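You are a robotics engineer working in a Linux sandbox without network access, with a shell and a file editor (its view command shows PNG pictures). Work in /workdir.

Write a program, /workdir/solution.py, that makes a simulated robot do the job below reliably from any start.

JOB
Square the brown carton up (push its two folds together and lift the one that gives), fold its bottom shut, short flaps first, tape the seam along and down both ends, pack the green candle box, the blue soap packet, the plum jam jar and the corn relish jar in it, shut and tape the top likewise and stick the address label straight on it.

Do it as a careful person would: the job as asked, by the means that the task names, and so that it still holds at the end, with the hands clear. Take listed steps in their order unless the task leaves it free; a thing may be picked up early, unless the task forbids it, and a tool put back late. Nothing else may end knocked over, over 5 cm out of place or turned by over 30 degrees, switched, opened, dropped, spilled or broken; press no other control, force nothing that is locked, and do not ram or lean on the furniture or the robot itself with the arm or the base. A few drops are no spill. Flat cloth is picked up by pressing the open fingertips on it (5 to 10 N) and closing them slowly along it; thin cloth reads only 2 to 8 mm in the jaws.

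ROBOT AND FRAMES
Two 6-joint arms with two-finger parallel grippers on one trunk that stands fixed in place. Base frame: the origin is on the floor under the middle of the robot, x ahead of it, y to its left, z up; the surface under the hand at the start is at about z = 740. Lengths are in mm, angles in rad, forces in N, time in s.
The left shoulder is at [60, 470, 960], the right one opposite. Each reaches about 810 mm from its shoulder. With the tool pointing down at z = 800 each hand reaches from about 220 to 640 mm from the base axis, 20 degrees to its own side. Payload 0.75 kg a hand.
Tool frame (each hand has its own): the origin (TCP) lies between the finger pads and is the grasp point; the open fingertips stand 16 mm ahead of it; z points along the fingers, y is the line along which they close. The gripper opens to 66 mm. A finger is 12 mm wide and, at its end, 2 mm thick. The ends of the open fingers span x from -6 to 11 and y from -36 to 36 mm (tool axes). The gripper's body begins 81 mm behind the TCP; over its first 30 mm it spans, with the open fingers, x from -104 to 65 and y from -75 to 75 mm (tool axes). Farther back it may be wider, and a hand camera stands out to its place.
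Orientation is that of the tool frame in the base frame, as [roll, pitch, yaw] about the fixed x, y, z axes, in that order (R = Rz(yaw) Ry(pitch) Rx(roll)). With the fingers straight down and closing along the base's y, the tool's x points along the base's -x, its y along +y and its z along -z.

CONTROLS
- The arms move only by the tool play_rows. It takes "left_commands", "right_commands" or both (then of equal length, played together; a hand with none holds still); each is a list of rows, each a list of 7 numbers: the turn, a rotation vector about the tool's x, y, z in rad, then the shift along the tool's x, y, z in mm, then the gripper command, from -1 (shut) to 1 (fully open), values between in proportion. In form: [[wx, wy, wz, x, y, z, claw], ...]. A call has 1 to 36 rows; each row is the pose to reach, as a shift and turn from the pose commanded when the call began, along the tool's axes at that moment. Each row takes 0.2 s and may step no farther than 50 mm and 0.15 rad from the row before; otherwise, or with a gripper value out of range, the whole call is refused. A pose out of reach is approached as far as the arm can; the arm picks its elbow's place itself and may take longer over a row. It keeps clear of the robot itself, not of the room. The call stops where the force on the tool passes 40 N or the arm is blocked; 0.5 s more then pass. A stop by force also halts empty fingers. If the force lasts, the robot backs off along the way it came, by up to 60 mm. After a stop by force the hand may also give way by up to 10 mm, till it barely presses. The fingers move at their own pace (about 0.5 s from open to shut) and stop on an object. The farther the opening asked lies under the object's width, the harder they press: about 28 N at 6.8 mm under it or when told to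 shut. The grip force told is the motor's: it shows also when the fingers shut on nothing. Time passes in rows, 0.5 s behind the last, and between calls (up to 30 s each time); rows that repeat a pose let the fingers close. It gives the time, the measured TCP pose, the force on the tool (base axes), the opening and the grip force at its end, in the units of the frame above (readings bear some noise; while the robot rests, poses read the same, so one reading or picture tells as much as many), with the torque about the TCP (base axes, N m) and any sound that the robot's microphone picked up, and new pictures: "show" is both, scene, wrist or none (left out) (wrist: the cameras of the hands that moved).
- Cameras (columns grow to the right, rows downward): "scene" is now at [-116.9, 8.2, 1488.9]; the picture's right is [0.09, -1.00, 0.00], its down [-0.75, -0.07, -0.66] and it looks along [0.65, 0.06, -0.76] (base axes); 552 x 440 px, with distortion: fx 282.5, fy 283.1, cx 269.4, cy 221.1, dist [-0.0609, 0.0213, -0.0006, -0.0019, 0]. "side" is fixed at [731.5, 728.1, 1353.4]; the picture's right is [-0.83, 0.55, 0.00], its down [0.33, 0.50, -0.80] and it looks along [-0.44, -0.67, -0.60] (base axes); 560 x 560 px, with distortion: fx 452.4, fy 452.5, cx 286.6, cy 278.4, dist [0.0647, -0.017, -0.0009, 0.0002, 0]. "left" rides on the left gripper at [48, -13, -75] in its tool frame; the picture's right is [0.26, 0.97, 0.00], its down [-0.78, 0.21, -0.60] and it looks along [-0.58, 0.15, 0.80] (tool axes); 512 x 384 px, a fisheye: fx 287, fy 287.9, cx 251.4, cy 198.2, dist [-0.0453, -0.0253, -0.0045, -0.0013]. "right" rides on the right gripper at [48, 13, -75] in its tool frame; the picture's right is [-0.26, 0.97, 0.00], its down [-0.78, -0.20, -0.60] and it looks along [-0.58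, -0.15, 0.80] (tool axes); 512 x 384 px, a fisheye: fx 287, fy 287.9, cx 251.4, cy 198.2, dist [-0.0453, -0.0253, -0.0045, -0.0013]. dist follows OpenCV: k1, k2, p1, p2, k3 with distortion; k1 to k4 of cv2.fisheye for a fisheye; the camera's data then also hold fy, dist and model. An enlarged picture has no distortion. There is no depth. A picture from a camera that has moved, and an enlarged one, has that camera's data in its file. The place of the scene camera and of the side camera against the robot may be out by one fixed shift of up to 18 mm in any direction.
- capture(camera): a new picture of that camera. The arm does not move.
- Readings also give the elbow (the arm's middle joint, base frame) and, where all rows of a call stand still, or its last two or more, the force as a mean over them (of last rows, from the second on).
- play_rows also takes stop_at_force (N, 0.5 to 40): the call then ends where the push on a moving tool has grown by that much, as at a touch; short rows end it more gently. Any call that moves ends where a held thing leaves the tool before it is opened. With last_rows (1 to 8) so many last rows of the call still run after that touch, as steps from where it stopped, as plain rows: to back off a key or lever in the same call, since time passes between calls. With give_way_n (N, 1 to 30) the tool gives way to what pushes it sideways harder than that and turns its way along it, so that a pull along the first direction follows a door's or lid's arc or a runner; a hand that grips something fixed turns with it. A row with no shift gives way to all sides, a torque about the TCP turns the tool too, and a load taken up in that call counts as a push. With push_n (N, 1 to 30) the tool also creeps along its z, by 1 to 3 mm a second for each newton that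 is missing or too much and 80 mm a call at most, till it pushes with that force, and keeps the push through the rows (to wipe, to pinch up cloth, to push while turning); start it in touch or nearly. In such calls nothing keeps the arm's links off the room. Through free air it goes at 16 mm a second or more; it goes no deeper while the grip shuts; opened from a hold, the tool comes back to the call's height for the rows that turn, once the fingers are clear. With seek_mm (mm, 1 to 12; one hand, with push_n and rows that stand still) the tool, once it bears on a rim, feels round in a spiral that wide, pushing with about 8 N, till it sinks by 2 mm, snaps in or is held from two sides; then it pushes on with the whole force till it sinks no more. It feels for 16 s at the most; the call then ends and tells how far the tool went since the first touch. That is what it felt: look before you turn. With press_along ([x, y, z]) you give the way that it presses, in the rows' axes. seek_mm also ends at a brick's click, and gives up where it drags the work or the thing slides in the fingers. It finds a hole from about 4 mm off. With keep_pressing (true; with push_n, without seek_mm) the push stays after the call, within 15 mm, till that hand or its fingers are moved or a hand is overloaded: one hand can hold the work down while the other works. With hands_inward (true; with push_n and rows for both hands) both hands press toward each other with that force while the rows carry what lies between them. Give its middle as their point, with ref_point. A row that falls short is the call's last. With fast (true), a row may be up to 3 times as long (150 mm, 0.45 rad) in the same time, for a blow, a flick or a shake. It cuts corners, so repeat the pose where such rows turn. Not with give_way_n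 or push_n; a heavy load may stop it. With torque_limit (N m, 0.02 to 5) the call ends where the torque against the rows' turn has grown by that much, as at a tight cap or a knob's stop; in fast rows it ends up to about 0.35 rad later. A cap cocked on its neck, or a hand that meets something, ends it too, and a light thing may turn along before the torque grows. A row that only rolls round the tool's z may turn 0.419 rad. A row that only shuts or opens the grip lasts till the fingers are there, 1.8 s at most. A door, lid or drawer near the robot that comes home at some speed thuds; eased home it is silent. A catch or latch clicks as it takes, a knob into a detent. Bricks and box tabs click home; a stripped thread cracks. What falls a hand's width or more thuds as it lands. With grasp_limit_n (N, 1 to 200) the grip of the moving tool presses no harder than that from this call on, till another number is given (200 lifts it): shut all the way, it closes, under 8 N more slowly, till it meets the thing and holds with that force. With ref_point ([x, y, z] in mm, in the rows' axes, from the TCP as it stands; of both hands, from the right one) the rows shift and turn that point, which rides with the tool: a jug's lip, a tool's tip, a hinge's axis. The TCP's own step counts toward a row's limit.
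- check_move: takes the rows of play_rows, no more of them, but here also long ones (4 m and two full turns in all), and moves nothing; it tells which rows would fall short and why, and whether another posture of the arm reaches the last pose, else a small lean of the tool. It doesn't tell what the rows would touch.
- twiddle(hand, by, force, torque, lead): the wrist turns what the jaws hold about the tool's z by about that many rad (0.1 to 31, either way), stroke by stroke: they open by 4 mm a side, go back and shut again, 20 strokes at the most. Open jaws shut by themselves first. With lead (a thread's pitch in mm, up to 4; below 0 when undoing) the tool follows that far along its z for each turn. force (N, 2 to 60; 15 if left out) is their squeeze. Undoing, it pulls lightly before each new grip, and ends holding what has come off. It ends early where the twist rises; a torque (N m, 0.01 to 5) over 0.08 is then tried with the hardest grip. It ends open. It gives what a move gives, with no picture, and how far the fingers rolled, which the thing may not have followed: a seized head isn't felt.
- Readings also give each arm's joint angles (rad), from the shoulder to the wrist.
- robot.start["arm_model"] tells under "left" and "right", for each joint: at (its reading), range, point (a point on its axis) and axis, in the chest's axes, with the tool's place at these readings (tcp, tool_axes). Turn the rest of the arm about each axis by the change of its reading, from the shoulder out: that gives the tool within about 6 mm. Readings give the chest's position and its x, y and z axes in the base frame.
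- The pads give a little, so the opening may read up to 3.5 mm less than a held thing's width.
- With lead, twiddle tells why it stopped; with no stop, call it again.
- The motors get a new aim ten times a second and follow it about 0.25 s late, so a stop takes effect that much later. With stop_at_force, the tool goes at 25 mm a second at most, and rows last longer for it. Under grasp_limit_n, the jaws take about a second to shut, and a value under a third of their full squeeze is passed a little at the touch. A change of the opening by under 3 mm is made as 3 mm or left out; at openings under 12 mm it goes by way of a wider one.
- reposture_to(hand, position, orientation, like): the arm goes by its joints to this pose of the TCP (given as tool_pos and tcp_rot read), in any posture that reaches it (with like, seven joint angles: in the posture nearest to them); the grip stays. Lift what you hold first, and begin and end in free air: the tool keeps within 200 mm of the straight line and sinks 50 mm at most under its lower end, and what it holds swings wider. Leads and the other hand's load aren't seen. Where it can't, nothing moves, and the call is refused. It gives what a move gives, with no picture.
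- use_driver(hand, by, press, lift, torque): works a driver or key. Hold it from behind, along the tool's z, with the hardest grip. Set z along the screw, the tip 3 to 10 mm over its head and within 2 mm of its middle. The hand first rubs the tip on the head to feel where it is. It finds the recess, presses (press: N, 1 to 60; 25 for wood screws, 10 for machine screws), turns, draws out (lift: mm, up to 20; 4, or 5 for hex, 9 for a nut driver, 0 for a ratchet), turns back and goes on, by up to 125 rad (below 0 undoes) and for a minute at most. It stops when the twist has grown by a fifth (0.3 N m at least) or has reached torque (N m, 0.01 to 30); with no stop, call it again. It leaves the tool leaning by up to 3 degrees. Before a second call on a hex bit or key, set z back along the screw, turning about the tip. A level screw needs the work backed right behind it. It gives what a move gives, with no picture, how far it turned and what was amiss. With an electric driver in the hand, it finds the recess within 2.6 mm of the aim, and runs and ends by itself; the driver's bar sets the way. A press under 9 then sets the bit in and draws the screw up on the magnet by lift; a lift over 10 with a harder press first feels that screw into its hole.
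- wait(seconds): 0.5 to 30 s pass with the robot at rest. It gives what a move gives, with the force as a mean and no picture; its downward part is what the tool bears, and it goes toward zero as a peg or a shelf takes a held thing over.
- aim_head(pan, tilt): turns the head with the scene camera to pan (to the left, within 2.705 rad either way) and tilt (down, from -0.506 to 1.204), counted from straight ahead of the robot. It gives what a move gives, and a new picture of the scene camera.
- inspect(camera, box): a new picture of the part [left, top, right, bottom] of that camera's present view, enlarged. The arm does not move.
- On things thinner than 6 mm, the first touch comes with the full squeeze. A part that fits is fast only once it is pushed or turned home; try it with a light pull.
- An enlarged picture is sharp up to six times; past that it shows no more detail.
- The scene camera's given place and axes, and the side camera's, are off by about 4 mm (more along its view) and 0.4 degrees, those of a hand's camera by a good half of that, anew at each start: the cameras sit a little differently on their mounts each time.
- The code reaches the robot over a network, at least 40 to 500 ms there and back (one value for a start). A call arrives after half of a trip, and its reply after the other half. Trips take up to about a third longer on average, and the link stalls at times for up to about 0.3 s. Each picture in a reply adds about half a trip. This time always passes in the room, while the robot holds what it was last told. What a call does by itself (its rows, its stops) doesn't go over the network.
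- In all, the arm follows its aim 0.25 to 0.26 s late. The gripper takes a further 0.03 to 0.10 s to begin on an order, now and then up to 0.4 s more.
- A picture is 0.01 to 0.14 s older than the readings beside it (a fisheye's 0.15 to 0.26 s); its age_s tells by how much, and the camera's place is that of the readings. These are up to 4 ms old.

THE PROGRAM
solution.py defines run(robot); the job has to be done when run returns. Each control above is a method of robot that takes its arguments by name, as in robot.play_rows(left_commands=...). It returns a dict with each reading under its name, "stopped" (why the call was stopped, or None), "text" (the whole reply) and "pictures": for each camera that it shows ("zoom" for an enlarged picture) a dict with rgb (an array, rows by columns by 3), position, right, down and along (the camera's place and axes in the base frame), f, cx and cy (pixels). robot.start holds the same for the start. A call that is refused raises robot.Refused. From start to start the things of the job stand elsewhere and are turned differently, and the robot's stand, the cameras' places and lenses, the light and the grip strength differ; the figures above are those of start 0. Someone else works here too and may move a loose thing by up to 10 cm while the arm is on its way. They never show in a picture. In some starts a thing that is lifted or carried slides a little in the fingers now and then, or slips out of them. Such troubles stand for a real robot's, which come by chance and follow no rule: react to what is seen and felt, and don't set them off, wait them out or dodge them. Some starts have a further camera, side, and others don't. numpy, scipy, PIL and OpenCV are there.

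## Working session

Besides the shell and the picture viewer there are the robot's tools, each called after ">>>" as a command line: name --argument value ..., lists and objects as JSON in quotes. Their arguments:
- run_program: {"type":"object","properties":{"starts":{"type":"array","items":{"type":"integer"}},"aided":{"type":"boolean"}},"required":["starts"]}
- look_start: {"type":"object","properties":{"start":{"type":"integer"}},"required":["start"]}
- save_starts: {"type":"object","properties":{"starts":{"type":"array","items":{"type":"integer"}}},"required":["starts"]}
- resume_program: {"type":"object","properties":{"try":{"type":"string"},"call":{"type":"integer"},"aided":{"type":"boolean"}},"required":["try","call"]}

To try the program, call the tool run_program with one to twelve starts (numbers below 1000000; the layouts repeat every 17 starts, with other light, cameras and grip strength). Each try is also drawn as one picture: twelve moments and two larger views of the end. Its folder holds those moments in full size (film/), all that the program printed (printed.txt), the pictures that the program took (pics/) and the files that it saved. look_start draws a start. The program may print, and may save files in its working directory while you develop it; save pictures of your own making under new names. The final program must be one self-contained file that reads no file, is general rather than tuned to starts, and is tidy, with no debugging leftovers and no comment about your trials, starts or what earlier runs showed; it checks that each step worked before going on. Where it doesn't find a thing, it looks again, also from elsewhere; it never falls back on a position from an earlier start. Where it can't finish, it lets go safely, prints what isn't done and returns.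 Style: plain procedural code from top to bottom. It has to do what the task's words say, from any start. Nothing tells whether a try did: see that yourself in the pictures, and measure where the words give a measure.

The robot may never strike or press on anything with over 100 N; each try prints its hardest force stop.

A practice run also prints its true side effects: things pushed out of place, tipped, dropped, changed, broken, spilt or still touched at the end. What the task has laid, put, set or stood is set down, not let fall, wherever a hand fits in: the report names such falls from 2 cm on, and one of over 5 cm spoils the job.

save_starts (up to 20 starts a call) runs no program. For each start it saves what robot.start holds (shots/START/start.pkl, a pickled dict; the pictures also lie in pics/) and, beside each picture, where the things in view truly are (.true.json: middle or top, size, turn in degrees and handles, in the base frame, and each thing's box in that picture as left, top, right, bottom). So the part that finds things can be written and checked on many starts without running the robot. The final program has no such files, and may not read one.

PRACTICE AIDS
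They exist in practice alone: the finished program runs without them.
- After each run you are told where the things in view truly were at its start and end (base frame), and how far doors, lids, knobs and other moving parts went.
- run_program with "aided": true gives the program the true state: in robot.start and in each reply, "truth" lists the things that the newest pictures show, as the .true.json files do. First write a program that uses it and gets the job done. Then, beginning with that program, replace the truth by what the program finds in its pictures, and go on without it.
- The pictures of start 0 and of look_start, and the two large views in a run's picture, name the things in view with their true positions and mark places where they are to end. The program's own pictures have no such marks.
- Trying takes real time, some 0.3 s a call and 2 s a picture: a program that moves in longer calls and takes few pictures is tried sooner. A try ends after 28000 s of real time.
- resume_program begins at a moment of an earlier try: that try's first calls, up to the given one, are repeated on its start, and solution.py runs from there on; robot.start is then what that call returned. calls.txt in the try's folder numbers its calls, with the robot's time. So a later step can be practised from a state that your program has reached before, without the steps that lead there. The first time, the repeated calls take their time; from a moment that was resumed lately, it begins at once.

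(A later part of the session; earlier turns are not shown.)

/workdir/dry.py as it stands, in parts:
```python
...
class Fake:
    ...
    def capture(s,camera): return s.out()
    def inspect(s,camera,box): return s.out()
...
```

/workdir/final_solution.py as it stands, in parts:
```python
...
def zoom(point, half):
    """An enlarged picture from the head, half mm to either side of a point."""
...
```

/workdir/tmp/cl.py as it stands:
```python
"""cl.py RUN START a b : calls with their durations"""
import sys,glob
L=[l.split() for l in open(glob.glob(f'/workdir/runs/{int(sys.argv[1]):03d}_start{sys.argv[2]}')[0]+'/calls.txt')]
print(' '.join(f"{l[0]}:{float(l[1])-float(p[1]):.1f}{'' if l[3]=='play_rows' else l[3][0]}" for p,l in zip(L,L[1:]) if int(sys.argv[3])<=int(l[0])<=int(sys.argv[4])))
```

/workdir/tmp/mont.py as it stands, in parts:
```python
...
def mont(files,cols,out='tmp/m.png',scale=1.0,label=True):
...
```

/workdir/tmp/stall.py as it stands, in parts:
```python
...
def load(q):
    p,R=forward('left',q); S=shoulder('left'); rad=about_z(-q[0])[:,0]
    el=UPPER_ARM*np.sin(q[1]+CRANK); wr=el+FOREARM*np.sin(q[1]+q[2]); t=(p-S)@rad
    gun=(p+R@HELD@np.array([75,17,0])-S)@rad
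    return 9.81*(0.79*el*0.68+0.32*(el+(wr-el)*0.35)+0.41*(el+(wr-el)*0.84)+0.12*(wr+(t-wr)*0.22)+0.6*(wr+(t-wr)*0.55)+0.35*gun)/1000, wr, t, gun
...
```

View /workdir/runs/132_start184/film.png

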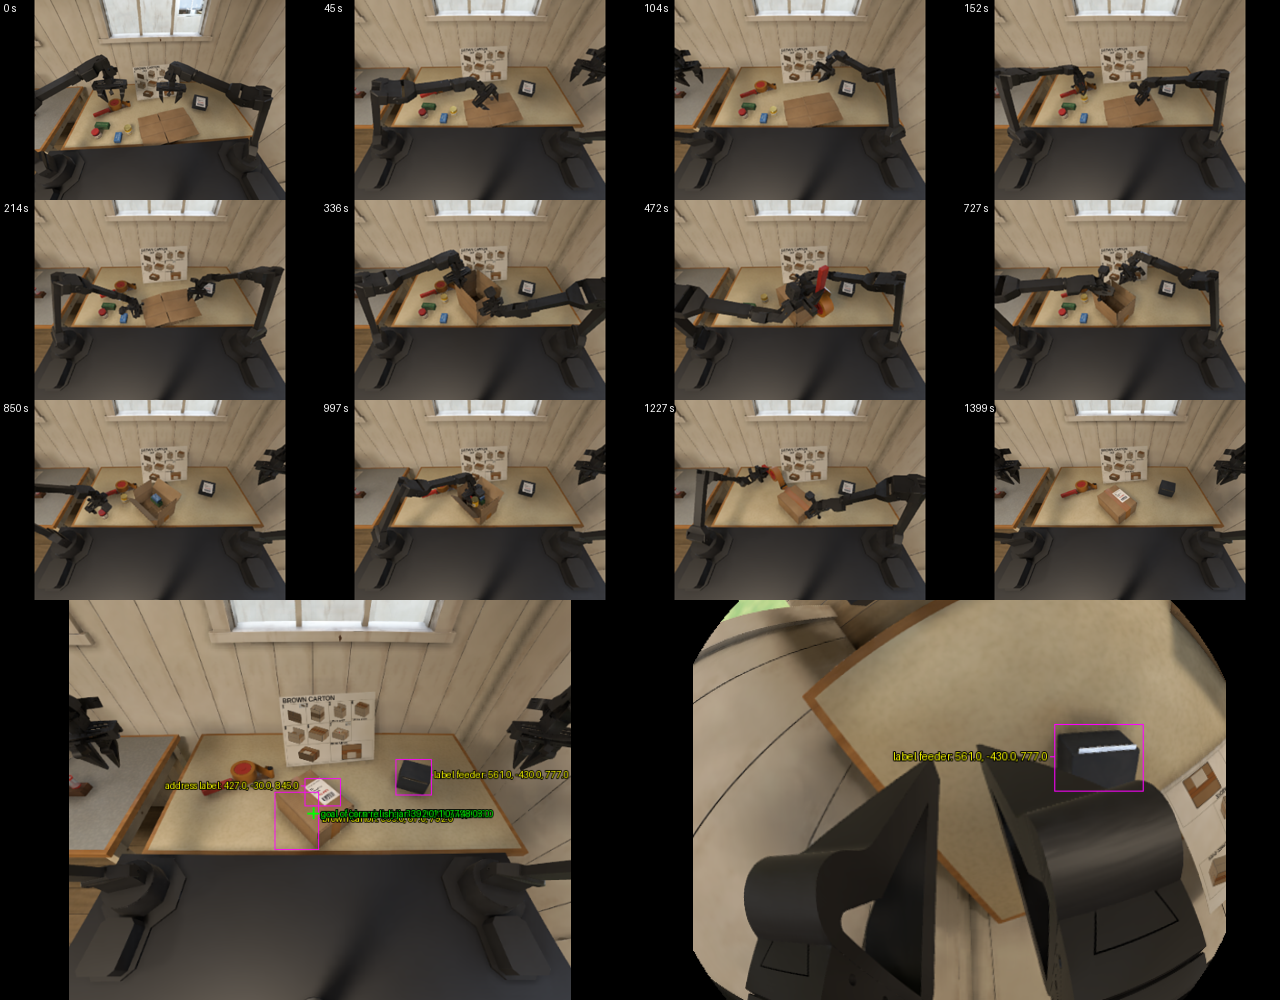

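```bash
cd /workdir && sed -n '/^def bare_places/,$p' work2.py; sed -n '70,200p' work4.py; tail -12 runs/132_start176/calls.txt; cat tmp/mont.py; python3 - <<'E'
import sys,glob; sys.path.insert(0,'tmp'); from mont import mont
fs=[sorted(glob.glob(d+'/pics/*zoom.png'))[-1] for d in sorted(glob.glob('runs/132_*'))]
mont(fs,4,'tmp/m.png',0.85)
E
```

```text
def bare_places():
    """The head looks at the seam and the near end, the left hand at the far end."""
    u, n = box_axes()
    tab = np.array([(LONG / 2 + CARD, c) for c in (-10, -21, -32)])
    far_end = view_from_hand('left', at(LONG / 2, 0, -20), -u - 0.7 * n - 0.8 * Z, 220)
    park('right')
    return np.r_[is_bare(look_at_carton(), [*tab * [-1, 1], *[(a, 1) for a in SEAM]]),
                 is_bare(far_end, tab)]


def bottom_is_up():
    """Either way up the carton has the same outline, so the tape has to tell."""
    top = RIM['standing'] + 1 - RIM[WORLD['box']['state']]
    return is_bare(look_at_carton(), [(a, top) for a in SEAM]).mean() < 0.35


def tape_seam():
    bring_gun()
    tape_near_end()
    tape_along()
    WORLD['taped'] = WORLD['box']['state']
    tape_far_end()
    put_gun_back()
    x, _, match = fit(picture, evidence(picture, like_paper(picture)), model, [0, 0, 0, 24, -4], [8, 8, 8, 6, 2],
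                      (40, 30, 20, 12, 8, 5, 4, 4))
    log('   label in hand', x, round(match, 2))
    if match > 0.3:
        return np.append(x[:2] - np.clip(x[:2], -5, 5), 0), x[2]
    place, turned = WORLD['things']['address label']
    if find(zoom(place, 180), 'address label', place, [turned], 40) > 0.3:
        WORLD['label'] = None
        raise Trouble('the label is still on the feeder')
    return np.zeros(3), 0


def check_label():
    picture, yaw = look_at_carton(), yaw_of(WORLD['box']['u']) - 90
    up = (RIM['upright'] + 2 - TABLE - LOOKS['address label'][1]) * Z
    x, match, _ = locate(picture, 2 * like_paper(picture) - 1, lambda x: [thing_parts('address label', x)[0] + up],
                         [(*at(0, LABEL_PLACE, 0)[:2], yaw + more) for more in (0, -15, 15)], [30, 30, 15], 40)
    log('   label on top', where(np.r_[x[:2], 0])[:2], round(x[2] - yaw, 1), round(match, 2))
    if match < 0.5 or abs(x[2] - yaw) > 8:
        raise Trouble('the label is not straight on the carton')


def take_label():
    """Pinch the label's free end and peel it off the feeder."""
    keys = approach({'right': lambda: [labelling_keys(slant, tilt, flip) for tilt in (10, 22, 30)
                                       for slant in (25, 10, 40, 2) for flip in (1, -1)]},
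                    lambda: look_at('address label'), ('carton', 'arm', 'feeder'))['right']
    move('right', keys[1], step=10)
    settle('right'); see_label('at')
    WORLD['label'] = keys, at(0, LABEL_PLACE, 0), yaw_of(WORLD['box']['u'])
    move('right', *[shifted(keys[1], 3 * Z, opening) for opening in (20, 20, 0, 0, 0)]); note('shut'); fault('shut')
    move('right', *keys[2:5], step=10)


def raise_label():
    jaws('right', 0)
    nudge('right', max(0, TABLE + 205 - aim('right')[0][2]) * Z, step=10)


def lay_label():
    """The right hand lays the label down from its far end on, and the left one holds it there."""
    park('left')
    if not WORLD['label']:
        take_label()
    keys, planned, yaw = WORLD['label']
    move('right', *keys[5:7], step=16)
    settle('right'); see_label('over')
    shift, twist = label_slip(planned + 75 * Z, yaw - 90)
    look_at_carton()
    u, n = box_axes()
    R = turn(Z, yaw_of(u) - yaw - twist)
    laid = at(0, LABEL_PLACE, 0) + R @ (keys[7][0] - planned - shift), R @ keys[7][1], 0
    move('right', *[shifted(laid, (up - 10) * Z + up**2 / 170 * u) for up in (70, 55, 40, 25, 10)], step=6); see_label('up 10')
    press = approach({'left': pressing_options}, look_at_carton, ('carton',))['left']
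    move('left', press[1], step=8)
    bear('left', 14); see_label('held')


def let_label_go():
    WORLD['label'] = None
    move('right', *[shifted(aim('right'), 8 * Z, 16)] * 2)
    withdraw('right', 60, step=8); see_label('gone')
    park('right')
    ease('left')
    nudge('left', 32 * Z, step=10)


def press_label():
    keys = approach({'left': pressing_options}, look_at_carton)['left']
    for i in range(0, len(keys), 3):
        move('left', *keys[i:i + 2], step=10)
        bear('left', 11)
        ease('left')
        move('left', keys[i + 2], step=15)
    withdraw('left', 50)
    park('left'); see_label('end')
    check_label()
610 1137.7 s play_rows
611 1139.0 s play_rows
612 1141.2 s play_rows
613 1142.1 s play_rows
614 1143.3 s play_rows
615 1146.0 s play_rows
616 1146.8 s play_rows
617 1148.0 s play_rows
618 1149.0 s play_rows
619 1156.3 s play_rows
620 1156.5 s inspect
621 1156.8 s inspect
import sys
from PIL import Image, ImageDraw
def mont(files,cols,out='tmp/m.png',scale=1.0,label=True):
    ims=[Image.open(f).convert('RGB') for f in files]
    if scale!=1: ims=[i.resize((int(i.width*scale),int(i.height*scale)),Image.LANCZOS) for i in ims]
    W=max(i.width for i in ims);H=max(i.height for i in ims)
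    rows=(len(ims)+cols-1)//cols
    M=Image.new('RGB',(W*cols,H*rows))
    for k,(im,f) in enumerate(zip(ims,files)):
        if label: ImageDraw.Draw(im).text((3,3),f.split('/')[-1],fill=(255,255,0))
        M.paste(im,((k%cols)*W,(k//cols)*H))
    M.save(out)
if __name__=='__main__':
    mont(sys.argv[3:],int(sys.argv[1]),scale=float(sys.argv[2]))
```

View /workdir/tmp/m.png

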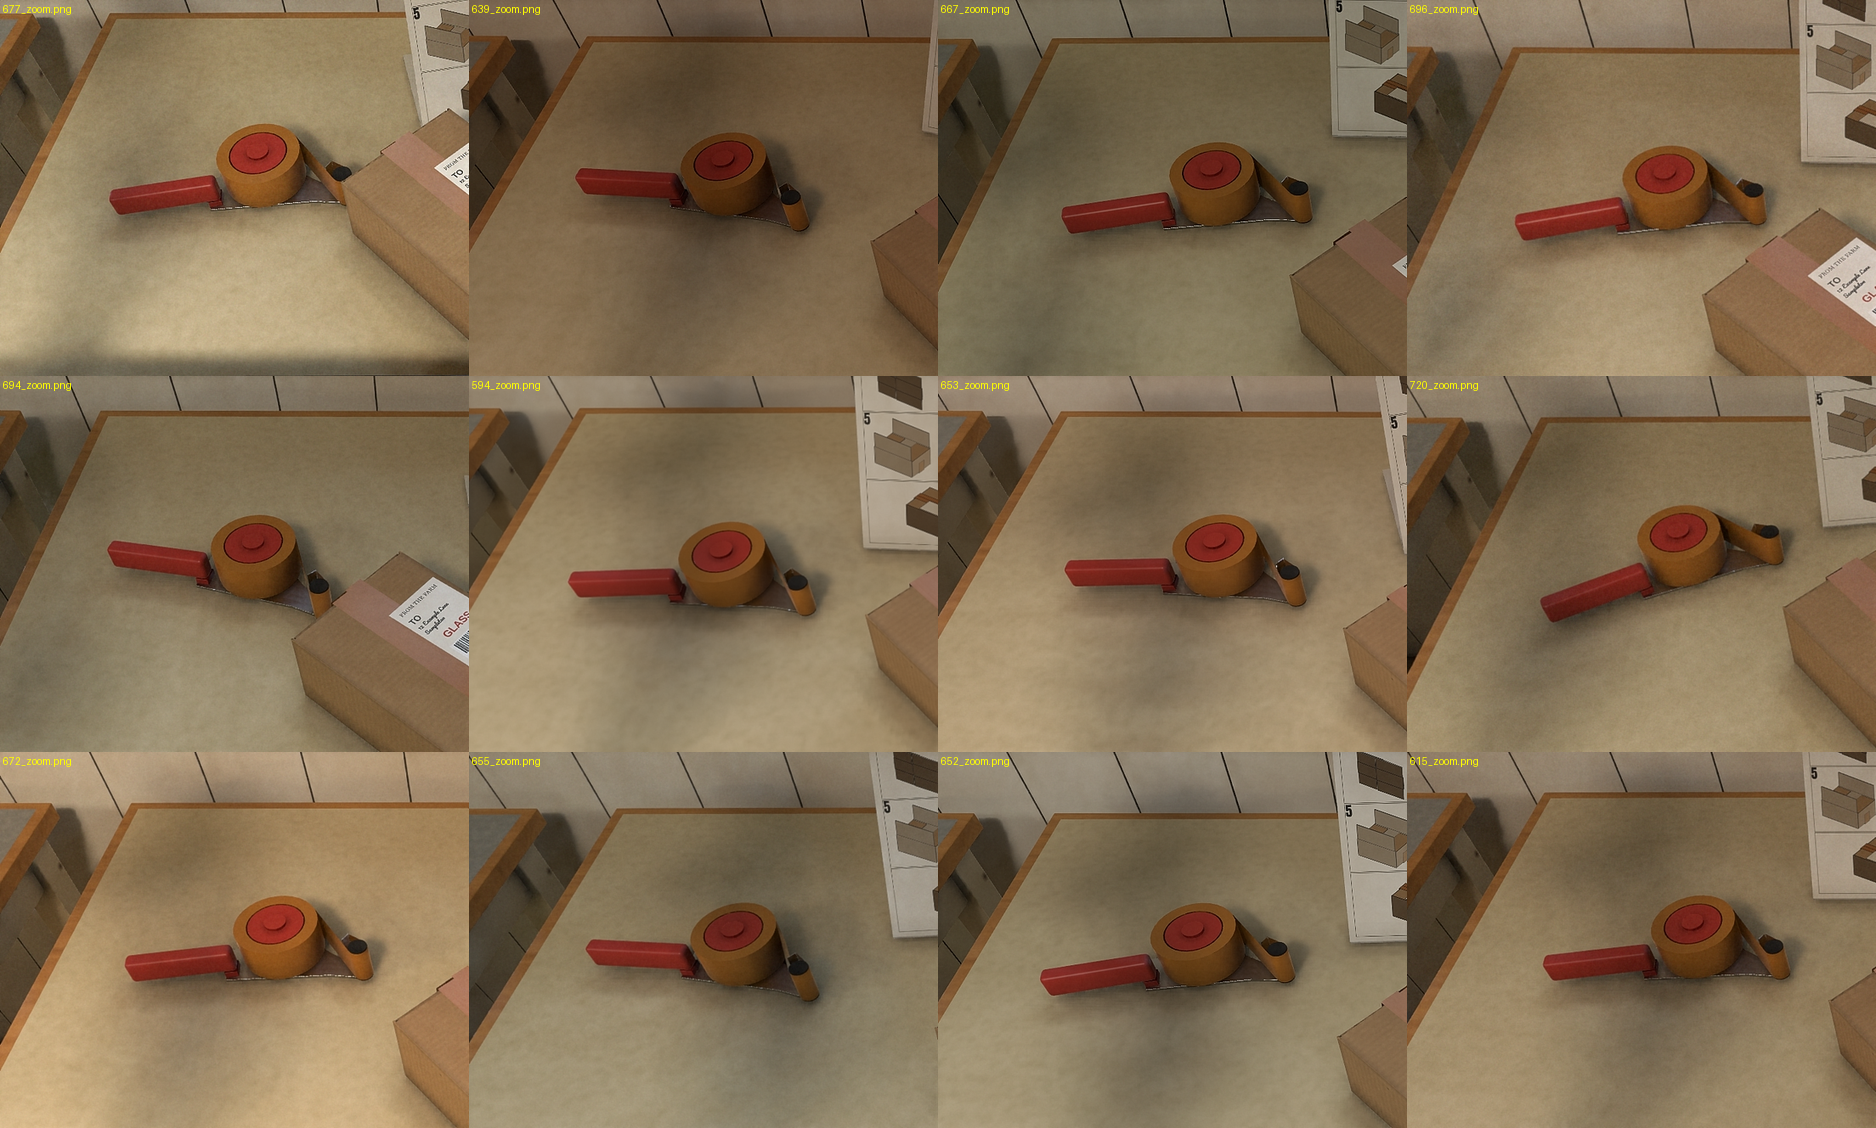

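```bash
cd /workdir && cat > tmp/ends.py <<'E'
"""ends.py RUN: tmp/m.png finished cartons; tmp/m2.png tape checks (bottom head, bottom far end, top far end)"""
import sys,glob,json,numpy as np; from PIL import Image, ImageDraw
ds=sorted(glob.glob(f'runs/{sys.argv[1]}_*'))
def tile(f,box,size,tag):
    im=Image.open(f).convert('RGB').crop(box).resize(size,Image.LANCZOS); ImageDraw.Draw(im).text((3,3),tag,fill=(255,255,0)); return im
def sheet(ims,cols,out):
    W,H=ims[0].size; M=Image.new('RGB',(W*cols,H*((len(ims)+cols-1)//cols)))
    for k,im in enumerate(ims): M.paste(im,(k%cols*W,k//cols*H))
    M.save(out)
sheet([tile(sorted(glob.glob(d+'/pics/*zoom.png'))[-2],(110,50,450,400),(340,350),d[-3:]) for d in ds],4,'tmp/m.png')
ims=[]
for d in ds:
    fs=sorted(glob.glob(d+'/pics/*.png')); far=[]
    for i,f in enumerate(fs):
        if f.endswith('left.png') and i>25:
            j=json.load(open(f[:-3]+'json'))
            if j['along'][1]<-0.55 and j['position'][2]>900 and j['position'][1]<340 and j['along'][2]>-0.72: far.append(i)
    print(d,[fs[i][-12:] for i in far])
    if not far: continue
    ims+=[tile(fs[far[0]+1],(110,50,450,420),(205,215),d[-3:]+' bottom'),tile(fs[far[0]],(100,30,420,365),(205,215),'far end'),tile(fs[far[-1]],(100,30,420,365),(205,215),'top far end')]
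sheet(ims,9,'tmp/m2.png')
E
python3 tmp/ends.py 132
```

```text
runs/132_start176 ['371_left.png', '626_left.png']
runs/132_start177 ['335_left.png', '581_left.png']
runs/132_start178 ['343_left.png', '614_left.png']
runs/132_start179 ['353_left.png', '627_left.png']
runs/132_start180 ['366_left.png', '494_left.png', '640_left.png']
runs/132_start182 ['291_left.png', '540_left.png']
runs/132_start183 ['325_left.png', '599_left.png']
runs/132_start184 ['339_left.png', '468_left.png', '479_left.png', '482_left.png', '494_left.png', '510_left.png', '669_left.png']
runs/132_start185 ['324_left.png', '441_left.png', '602_left.png']
runs/132_start186 ['332_left.png', '599_left.png']
runs/132_start187 ['353_left.png', '603_left.png']
runs/132_start188 ['310_left.png', '563_left.png']
```

View /workdir/tmp/m.png

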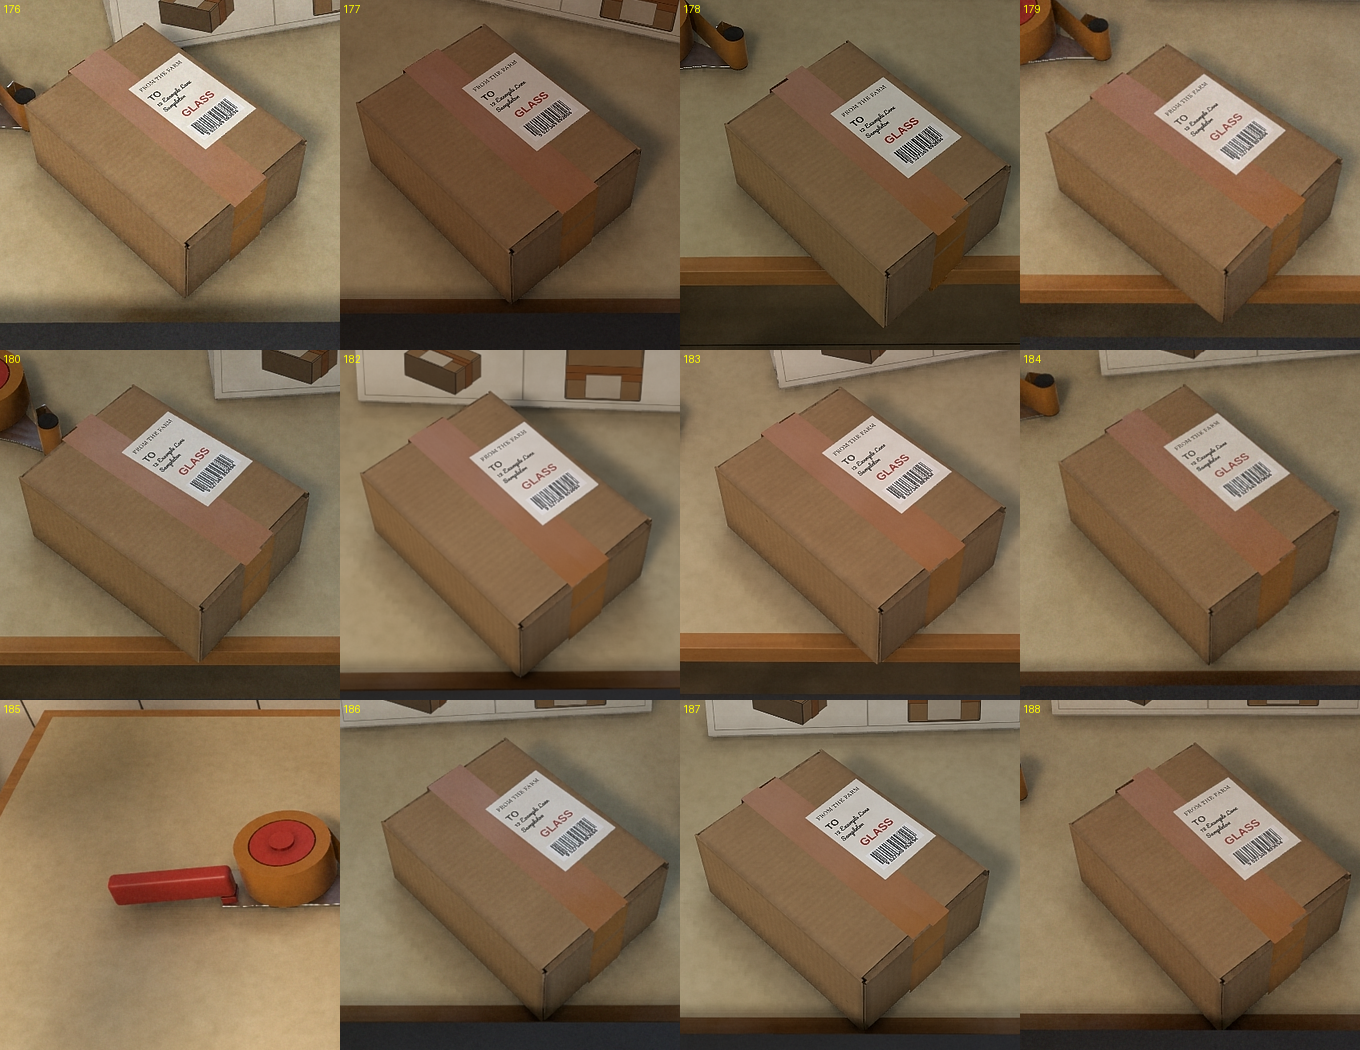

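View /workdir/tmp/m2.png

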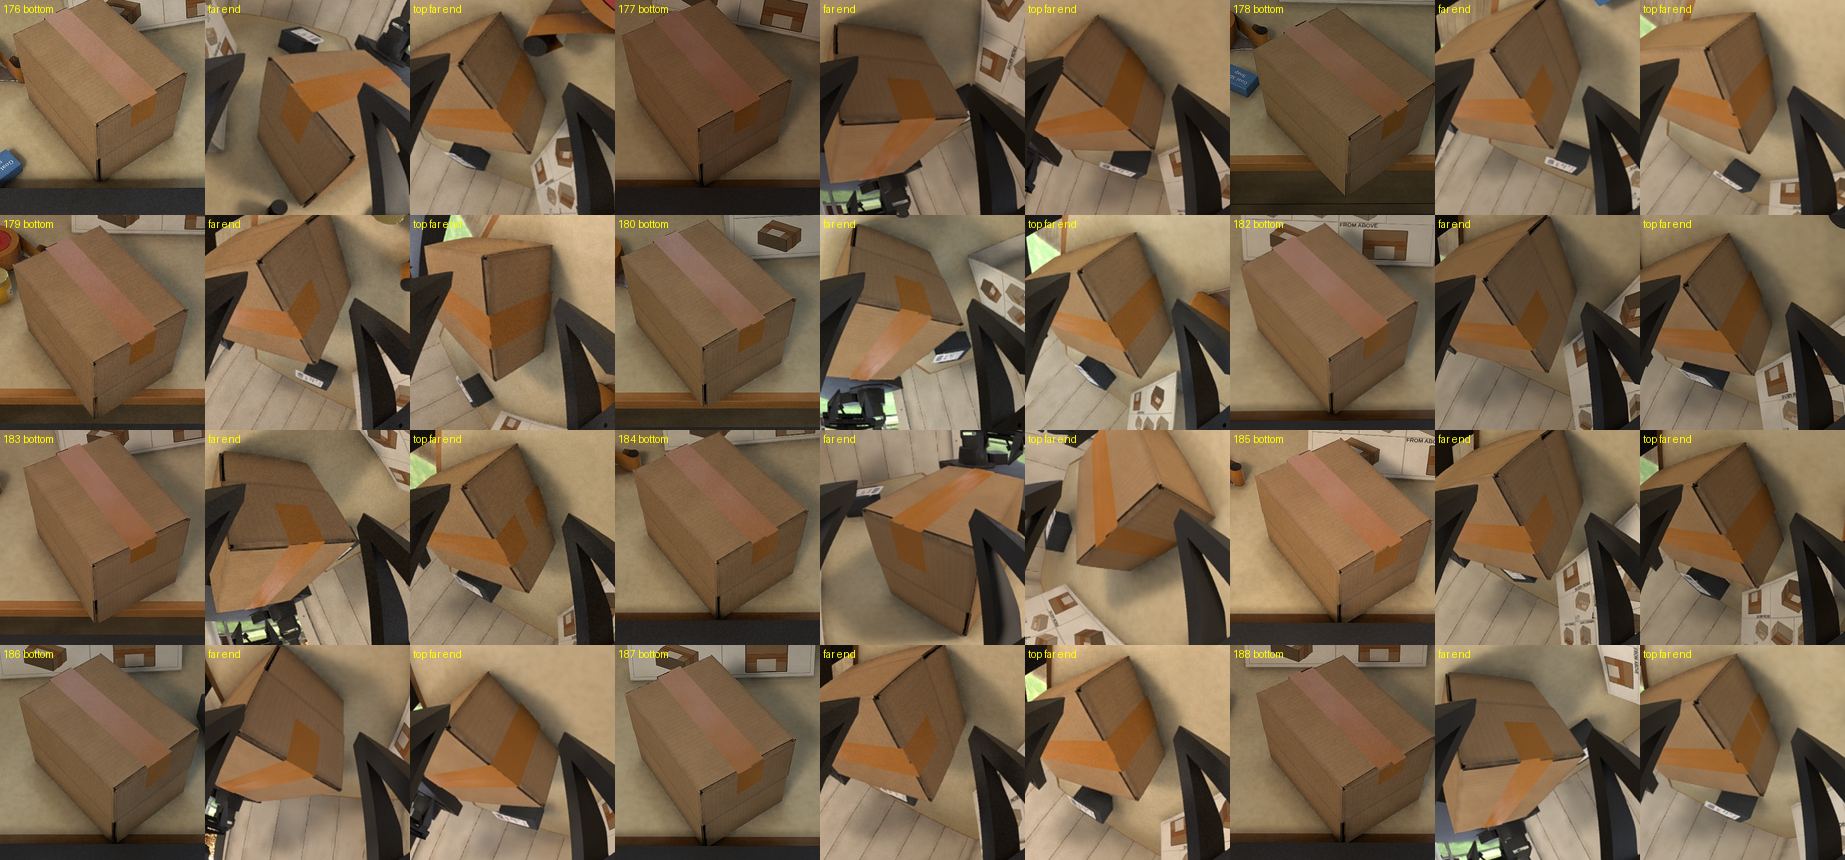

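```bash
cd /workdir && ls runs/132_start184/pics | grep png | sed -n '60,140p' | tr '\n' ' '; python3 tmp/cl.py 132 184 400 470; python3 - <<'E'
import sys,glob; sys.path.insert(0,'tmp'); from mont import mont
fs=[f for f in sorted(glob.glob('runs/132_start184/pics/*.png')) if 455<=int(f.split('/')[-1][:3])<=520]
mont(sorted(glob.glob('runs/132_start185/pics/*zoom.png'))[-3:-2]+fs[:19],5,'tmp/m.png',0.66)
E
```

```text
342_zoom.png 343_zoom.png 344_zoom.png 349_zoom.png 363_zoom.png 364_zoom.png 368_zoom.png 377_zoom.png 381_zoom.png 389_zoom.png 394_left.png 402_zoom.png 416_left.png 425_zoom.png 438_left.png 442_left.png 450_zoom.png 461_left.png 465_zoom.png 468_left.png 476_zoom.png 479_left.png 482_left.png 490_zoom.png 494_left.png 501_zoom.png 502_zoom.png 503_zoom.png 506_left.png 510_left.png 517_zoom.png 519_zoom.png 530_zoom.png 540_zoom.png 550_zoom.png 557_zoom.png 561_left.png 576_zoom.png 578_zoom.png 593_zoom.png 598_zoom.png 609_zoom.png 612_zoom.png 614_zoom.png 630_zoom.png 632_zoom.png 637_zoom.png 639_zoom.png 644_zoom.png 659_zoom.png 669_left.png 672_zoom.png 675_zoom.png 683_zoom.png 684_zoom.png 687_zoom.png 696_zoom.png 719_zoom.png 720_zoom.png 400:0.4i 401:1.4 402:1.0 403:2.7 404:1.1 405:2.4 406:1.5 407:1.7 408:2.6 409:5.3 410:1.3w 411:0.4c 412:5.0 413:4.9 414:0.4i 415:5.3 416:1.3w 417:0.4c 418:1.3 419:1.1 420:1.1 421:1.1 422:1.7 423:1.5 424:4.9 425:0.5i 426:5.3 427:1.4w 428:0.4c 429:2.5 430:1.3w 431:0.4c 432:1.3 433:1.1 434:1.1 435:1.0 436:1.8 437:1.7 438:4.8 439:0.5i 440:5.1 441:1.4w 442:0.4c 443:1.3 444:1.1 445:1.2 446:1.8 447:1.5 448:4.8 449:0.4i 450:0.5i 451:0.5i 452:4.0 453:1.4w 454:0.4c 455:3.8 456:5.0 457:1.3w 458:0.4c 459:1.2 460:1.1 461:1.9 462:1.6 463:2.1 464:4.7 465:0.4i 466:2.6 467:0.4i 468:1.4 469:2.7 470:1.3
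```

View /workdir/tmp/m.png

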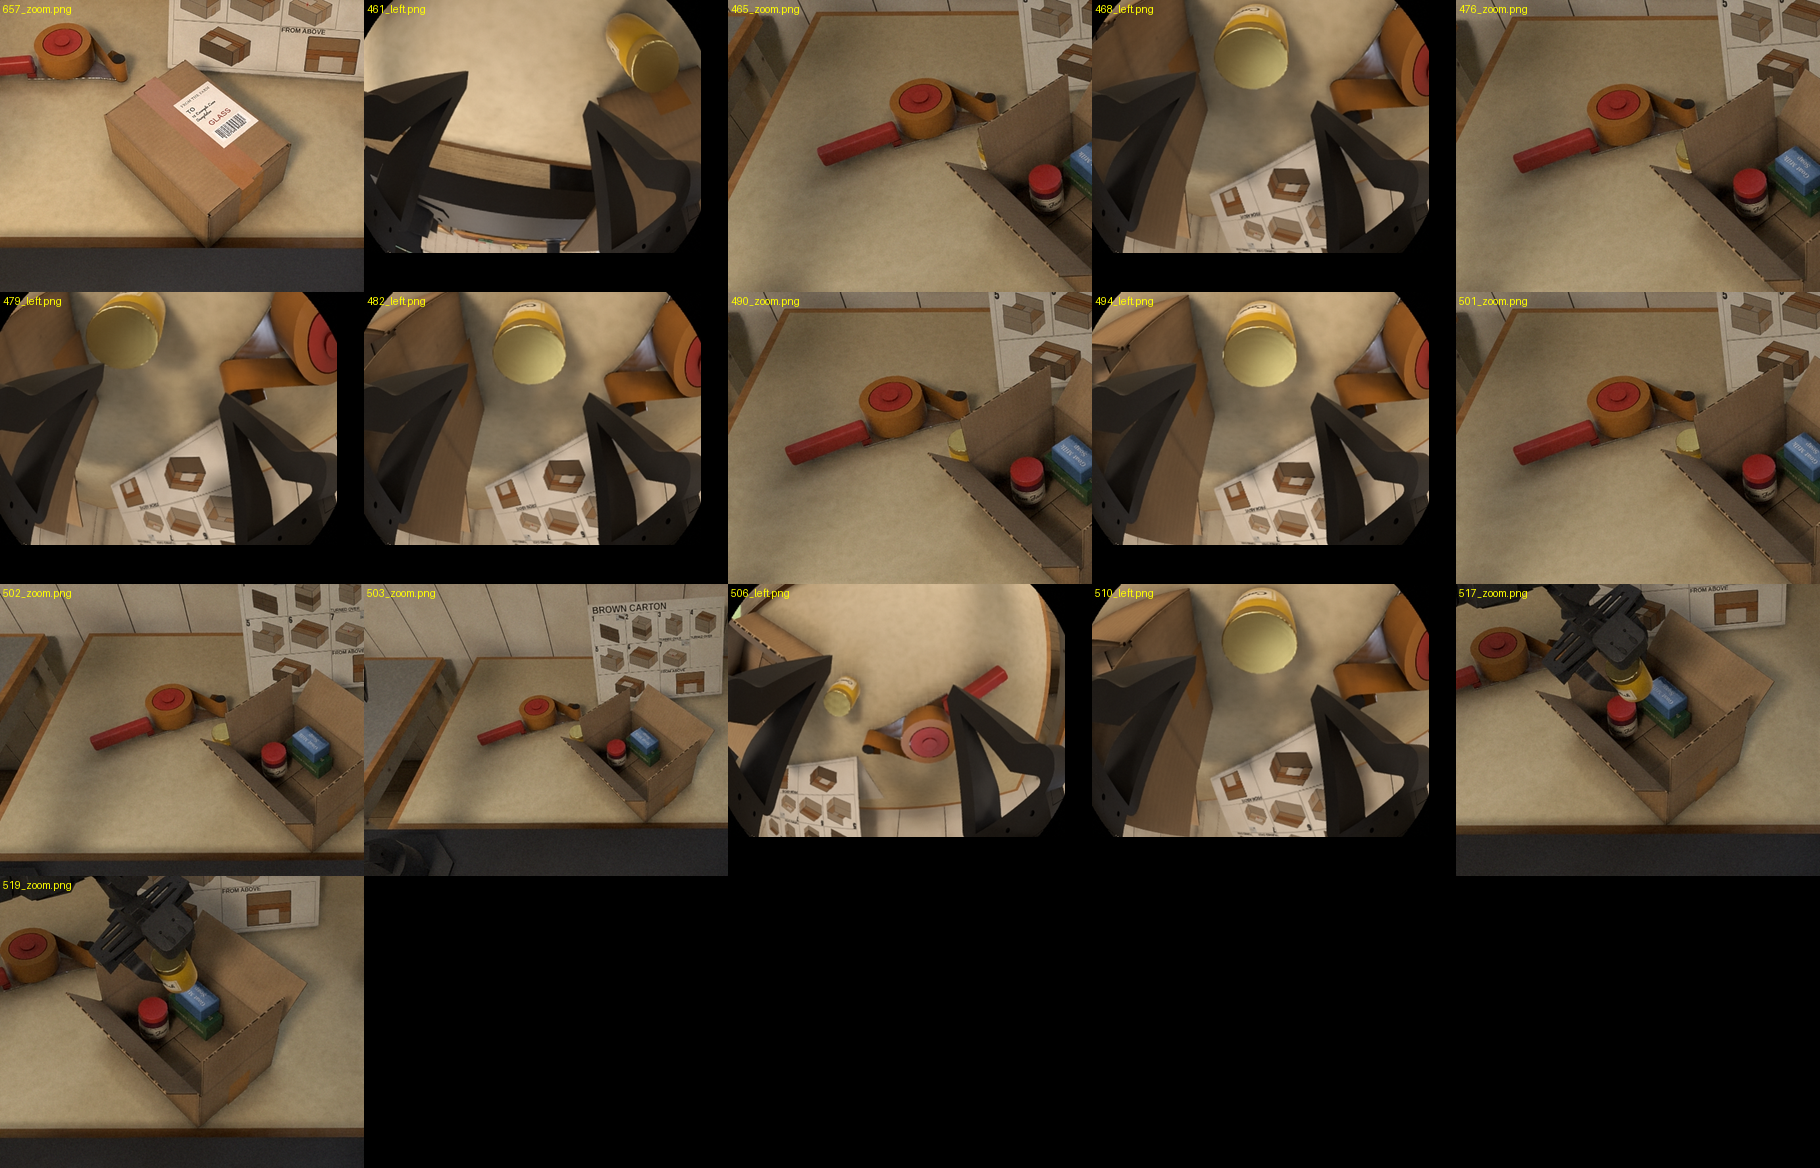

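```bash
cd /workdir && cat model.py && cat > tmp/probe.py <<'E'
def run(robot):
    print(robot.start['text'][:200])
    r = robot.inspect(camera='scene', box=[130, 110, 330, 270])
    for t in r.get('truth', []):
        if 'relish' in t['name'] or t['name']=='brown carton': print(t['name'], t.get('now'), t.get('centre'), t.get('tilt'), t.get('yaw'))
    robot.capture(camera='left')
    try: robot.inspect(camera='side', box=[120, 100, 440, 420])
    except Exception as e: print(e)
E
cp tmp/probe.py solution.py
```

```text
# --------------------------------------------------------------- the carton
# Carton axes: u runs along the long walls (away from the right arm), n across them
# (toward the left arm). A point (a, b, c) is counted from the middle of the upper opening.

LONG, SHORT, HIGH, FLAP, CARD = 240.0, 170.0, 101.0, 85.0, 3.5
RIM = {'standing': TABLE + FLAP + HIGH + 1, 'upright': TABLE + HIGH + 2}
GOODS = {'green candle box': (100, 40, 40), 'blue soap packet': (70, 45, 30),
         'plum jam jar': (52, 52, 67), 'corn relish jar': (52, 52, 67)}


def box_axes():
    u = WORLD['box']['u']
    return u, np.cross(Z, u)


def set_box(**changes):
    """Note how the carton is: its state, its middle on the table, u and the walls' angle."""
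    box = WORLD.setdefault('box', {})
    box.update(changes)
    box['middle'] = np.r_[box['middle'][:2], TABLE]
    u, n = box_axes()
    length = LONG + SHORT * abs(cosd(box['wall'])) + 2 * CARD
    width = SHORT * sind(box['wall']) + 2 * CARD
    if box['state'] == 'lying':
        size = np.array([length, HIGH + 2 * FLAP, width])
    else:
        folds = np.array(box['folds'])
        size = np.array([length, width - 2 * FLAP * min(0, *sind(folds)),
                         RIM[box['state']] - TABLE + FLAP * max(0, *cosd(folds))])
    WORLD['blocks']['carton'] = block(box['middle'] + Z * size[2] / 2, size, np.c_[u, n, Z])


def at(a, b, c):
    u, n = box_axes()
    return WORLD['box']['middle'] + a * u + b * n + (RIM[WORLD['box']['state']] - TABLE + c) * Z


def where(point):
    return np.array([*box_axes(), Z]) @ (point - at(0, 0, 0))


def on_long_flap(side, a, r, fold):
    """A point on a long flap's outer face, r from its crease; side=1 is the left arm's side."""
    return at(a, side * (SHORT / 2 + 1 - r * sind(fold) + 2 * cosd(fold)),
              r * cosd(fold) + 2 * sind(fold))


def on_short_flap(end, b, r, fold):
    """A point on a short flap's outer face, r from its crease; end=1 is the far end."""
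    return at(end * (LONG / 2 - r * sind(fold) + 2 * cosd(fold)), b,
              r * cosd(fold) + 2 * sind(fold) - 4)


def slanting(azimuth, lean, flip):
    """Fingers down, their tips leaning the way that is turned from u toward n by azimuth."""
    return leaning(turn(Z, azimuth) @ WORLD['box']['u'], lean, flip)
```

>>> resume_program --try "132_start184" --call 422 --aided true

```text
start 184: the program ran to its end; ended at 911 s after 3 calls; force stops 1, the hardest at 48 N; side effects: farm carton right top is still touched; picture: runs/133_start184/film.png
truly, at the start (base frame, mm): brown carton middle [348.0, -29.0, 742.0], turned -78.0 degrees; green candle box middle [390.0, 375.0, 760.0], turned 84.0 degrees; brown carton inside top [305.0, -39.0, 828.0], turned -78.0 degrees; blue soap packet middle [288.0, 239.0, 755.0], turned 179.0 degrees; plum jam jar middle [315.0, 392.0, 773.0], turned -75.0 degrees; corn relish jar middle [335.0, 171.0, 773.0], turned -80.0 degrees; address label middle [536.0, -420.0, 815.0], turned -112.0 degrees; brown carton back wall middle [385.0, -195.0, 752.0], turned to 178.0 degrees (shut 90.0, open 0.0); brown carton back bottom flap middle [293.0, -216.0, 752.0], turned to 0.0 degrees (shut 90.0, open 0.0); brown carton left wall middle [341.0, 5.0, 749.0], turned to 2.0 degrees (shut 90.0, open 0.0); brown carton front bottom flap middle [257.0, -50.0, 742.0], turned to 0.0 degrees (shut 90.0, open 0.0); brown carton left bottom flap middle [253.0, -15.0, 749.0], turned to 0.0 degrees (shut 90.0, open 0.0); brown carton right wall middle [393.0, -230.0, 745.0], turned to 2.0 degrees (shut 90.0, open 0.0); brown carton back top flap middle [476.0, -175.0, 752.0], turned to 0.0 degrees (shut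 90.0, open 0.0); brown carton right bottom flap middle [305.0, -249.0, 745.0], turned to -0.0 degrees (shut 90.0, open 0.0); brown carton front top flap middle [440.0, -9.0, 742.0], turned to 0.0 degrees (shut 90.0, open 0.0)
truly, at the end (base frame, mm): brown carton middle [314.0, 73.0, 792.0], turned 43.0 degrees; green candle box middle [441.0, -3.0, 767.0], turned 43.0 degrees; brown carton inside top [373.0, 9.0, 748.0], turned 43.0 degrees; blue soap packet middle [443.0, -7.0, 802.0], turned 41.0 degrees; plum jam jar middle [413.0, 69.0, 781.0], turned -92.0 degrees; corn relish jar middle [488.0, 167.0, 773.0], turned -82.0 degrees; address label middle [536.0, -420.0, 815.0], turned -112.0 degrees; brown carton right top flap middle [465.0, 94.0, 882.0], turned to -2.6 degrees (shut 90.0, open 0.0); brown carton right wall middle [464.0, 92.0, 792.0], turned to 88.9 degrees (shut 90.0, open 0.0); brown carton right bottom flap middle [433.0, 62.0, 746.0], turned to 89.9 degrees (shut 90.0, open 0.0); red tape gun middle [576.0, 336.0, 769.0], turned -61.0 degrees; brown carton front top flap middle [295.0, 93.0, 876.0], turned to -40.7 degrees (shut 90.0, open 0.0); brown carton front bottom flap middle [344.0, 41.0, 742.0], turned to 90.2 degrees (shut 90.0, open 0.0); brown carton back wall middle [434.0, -53.0, 792.0], turned to 91.1 degrees (shut 90.0, open 0.0); brown carton back bottom flap middle [405.0, -21.0, 742.0], turned to 90.2 degrees (shut 90.0, open 0.0); brown carton back top flap middle [454.0, -74.0, 875.0], turned to -41.7 degrees (shut 90.0, open 0.0)
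truly, parts that move: brown carton back wall turns from 90 (shut) to 0 (open) degrees: 178 at the start, 45 to 178 on the way, 91.1 at the end; brown carton back bottom flap turns from 90 (shut) to 0 (open) degrees: 0 at the start, -12.7 to 90.3 on the way, 90.2 at the end; brown carton left wall turns from 90 (shut) to 0 (open) degrees: 2 at the start, 2 to 135 on the way, 88.9 at the end; brown carton front bottom flap turns from 90 (shut) to 0 (open) degrees: 0 at the start, -1.9 to 90.6 on the way, 90.2 at the end; brown carton left bottom flap turns from 90 (shut) to 0 (open) degrees: 0 at the start, 0 to 168.7 on the way, 90 at the end; brown carton right wall turns from 90 (shut) to 0 (open) degrees: 2 at the start, 2 to 135 on the way, 88.9 at the end; brown carton back top flap turns from 90 (shut) to 0 (open) degrees: 0 at the start, -83.7 to 1.3 on the way, -41.7 at the end; brown carton right bottom flap turns from 90 (shut) to 0 (open) degrees: -0 at the start, -0 to 172 on the way, 89.9 at the end
time: 909.6
left_tool_pos: [500.5, 160.9, 856.5]
left_tcp_rot: [3.089, 0.386, 2.042]
left_contact_force: [1.3, -1.2, 2.1]
left_wrist_torque: [0.0, 0.18, 0.12]
left_finger_gap: 65.9
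left_finger_force: 
brown carton None [314.0, 73.0, 792.0] 90 43.0
corn relish jar None [488.0, 167.0, 773.0] 0 -82.0
```

```bash
cd /workdir && cp fallback_132.py solution.py && python3 tmp/mont.py 3 1.0 runs/133_start184/pics/*.png
```

```text
(no output)
```

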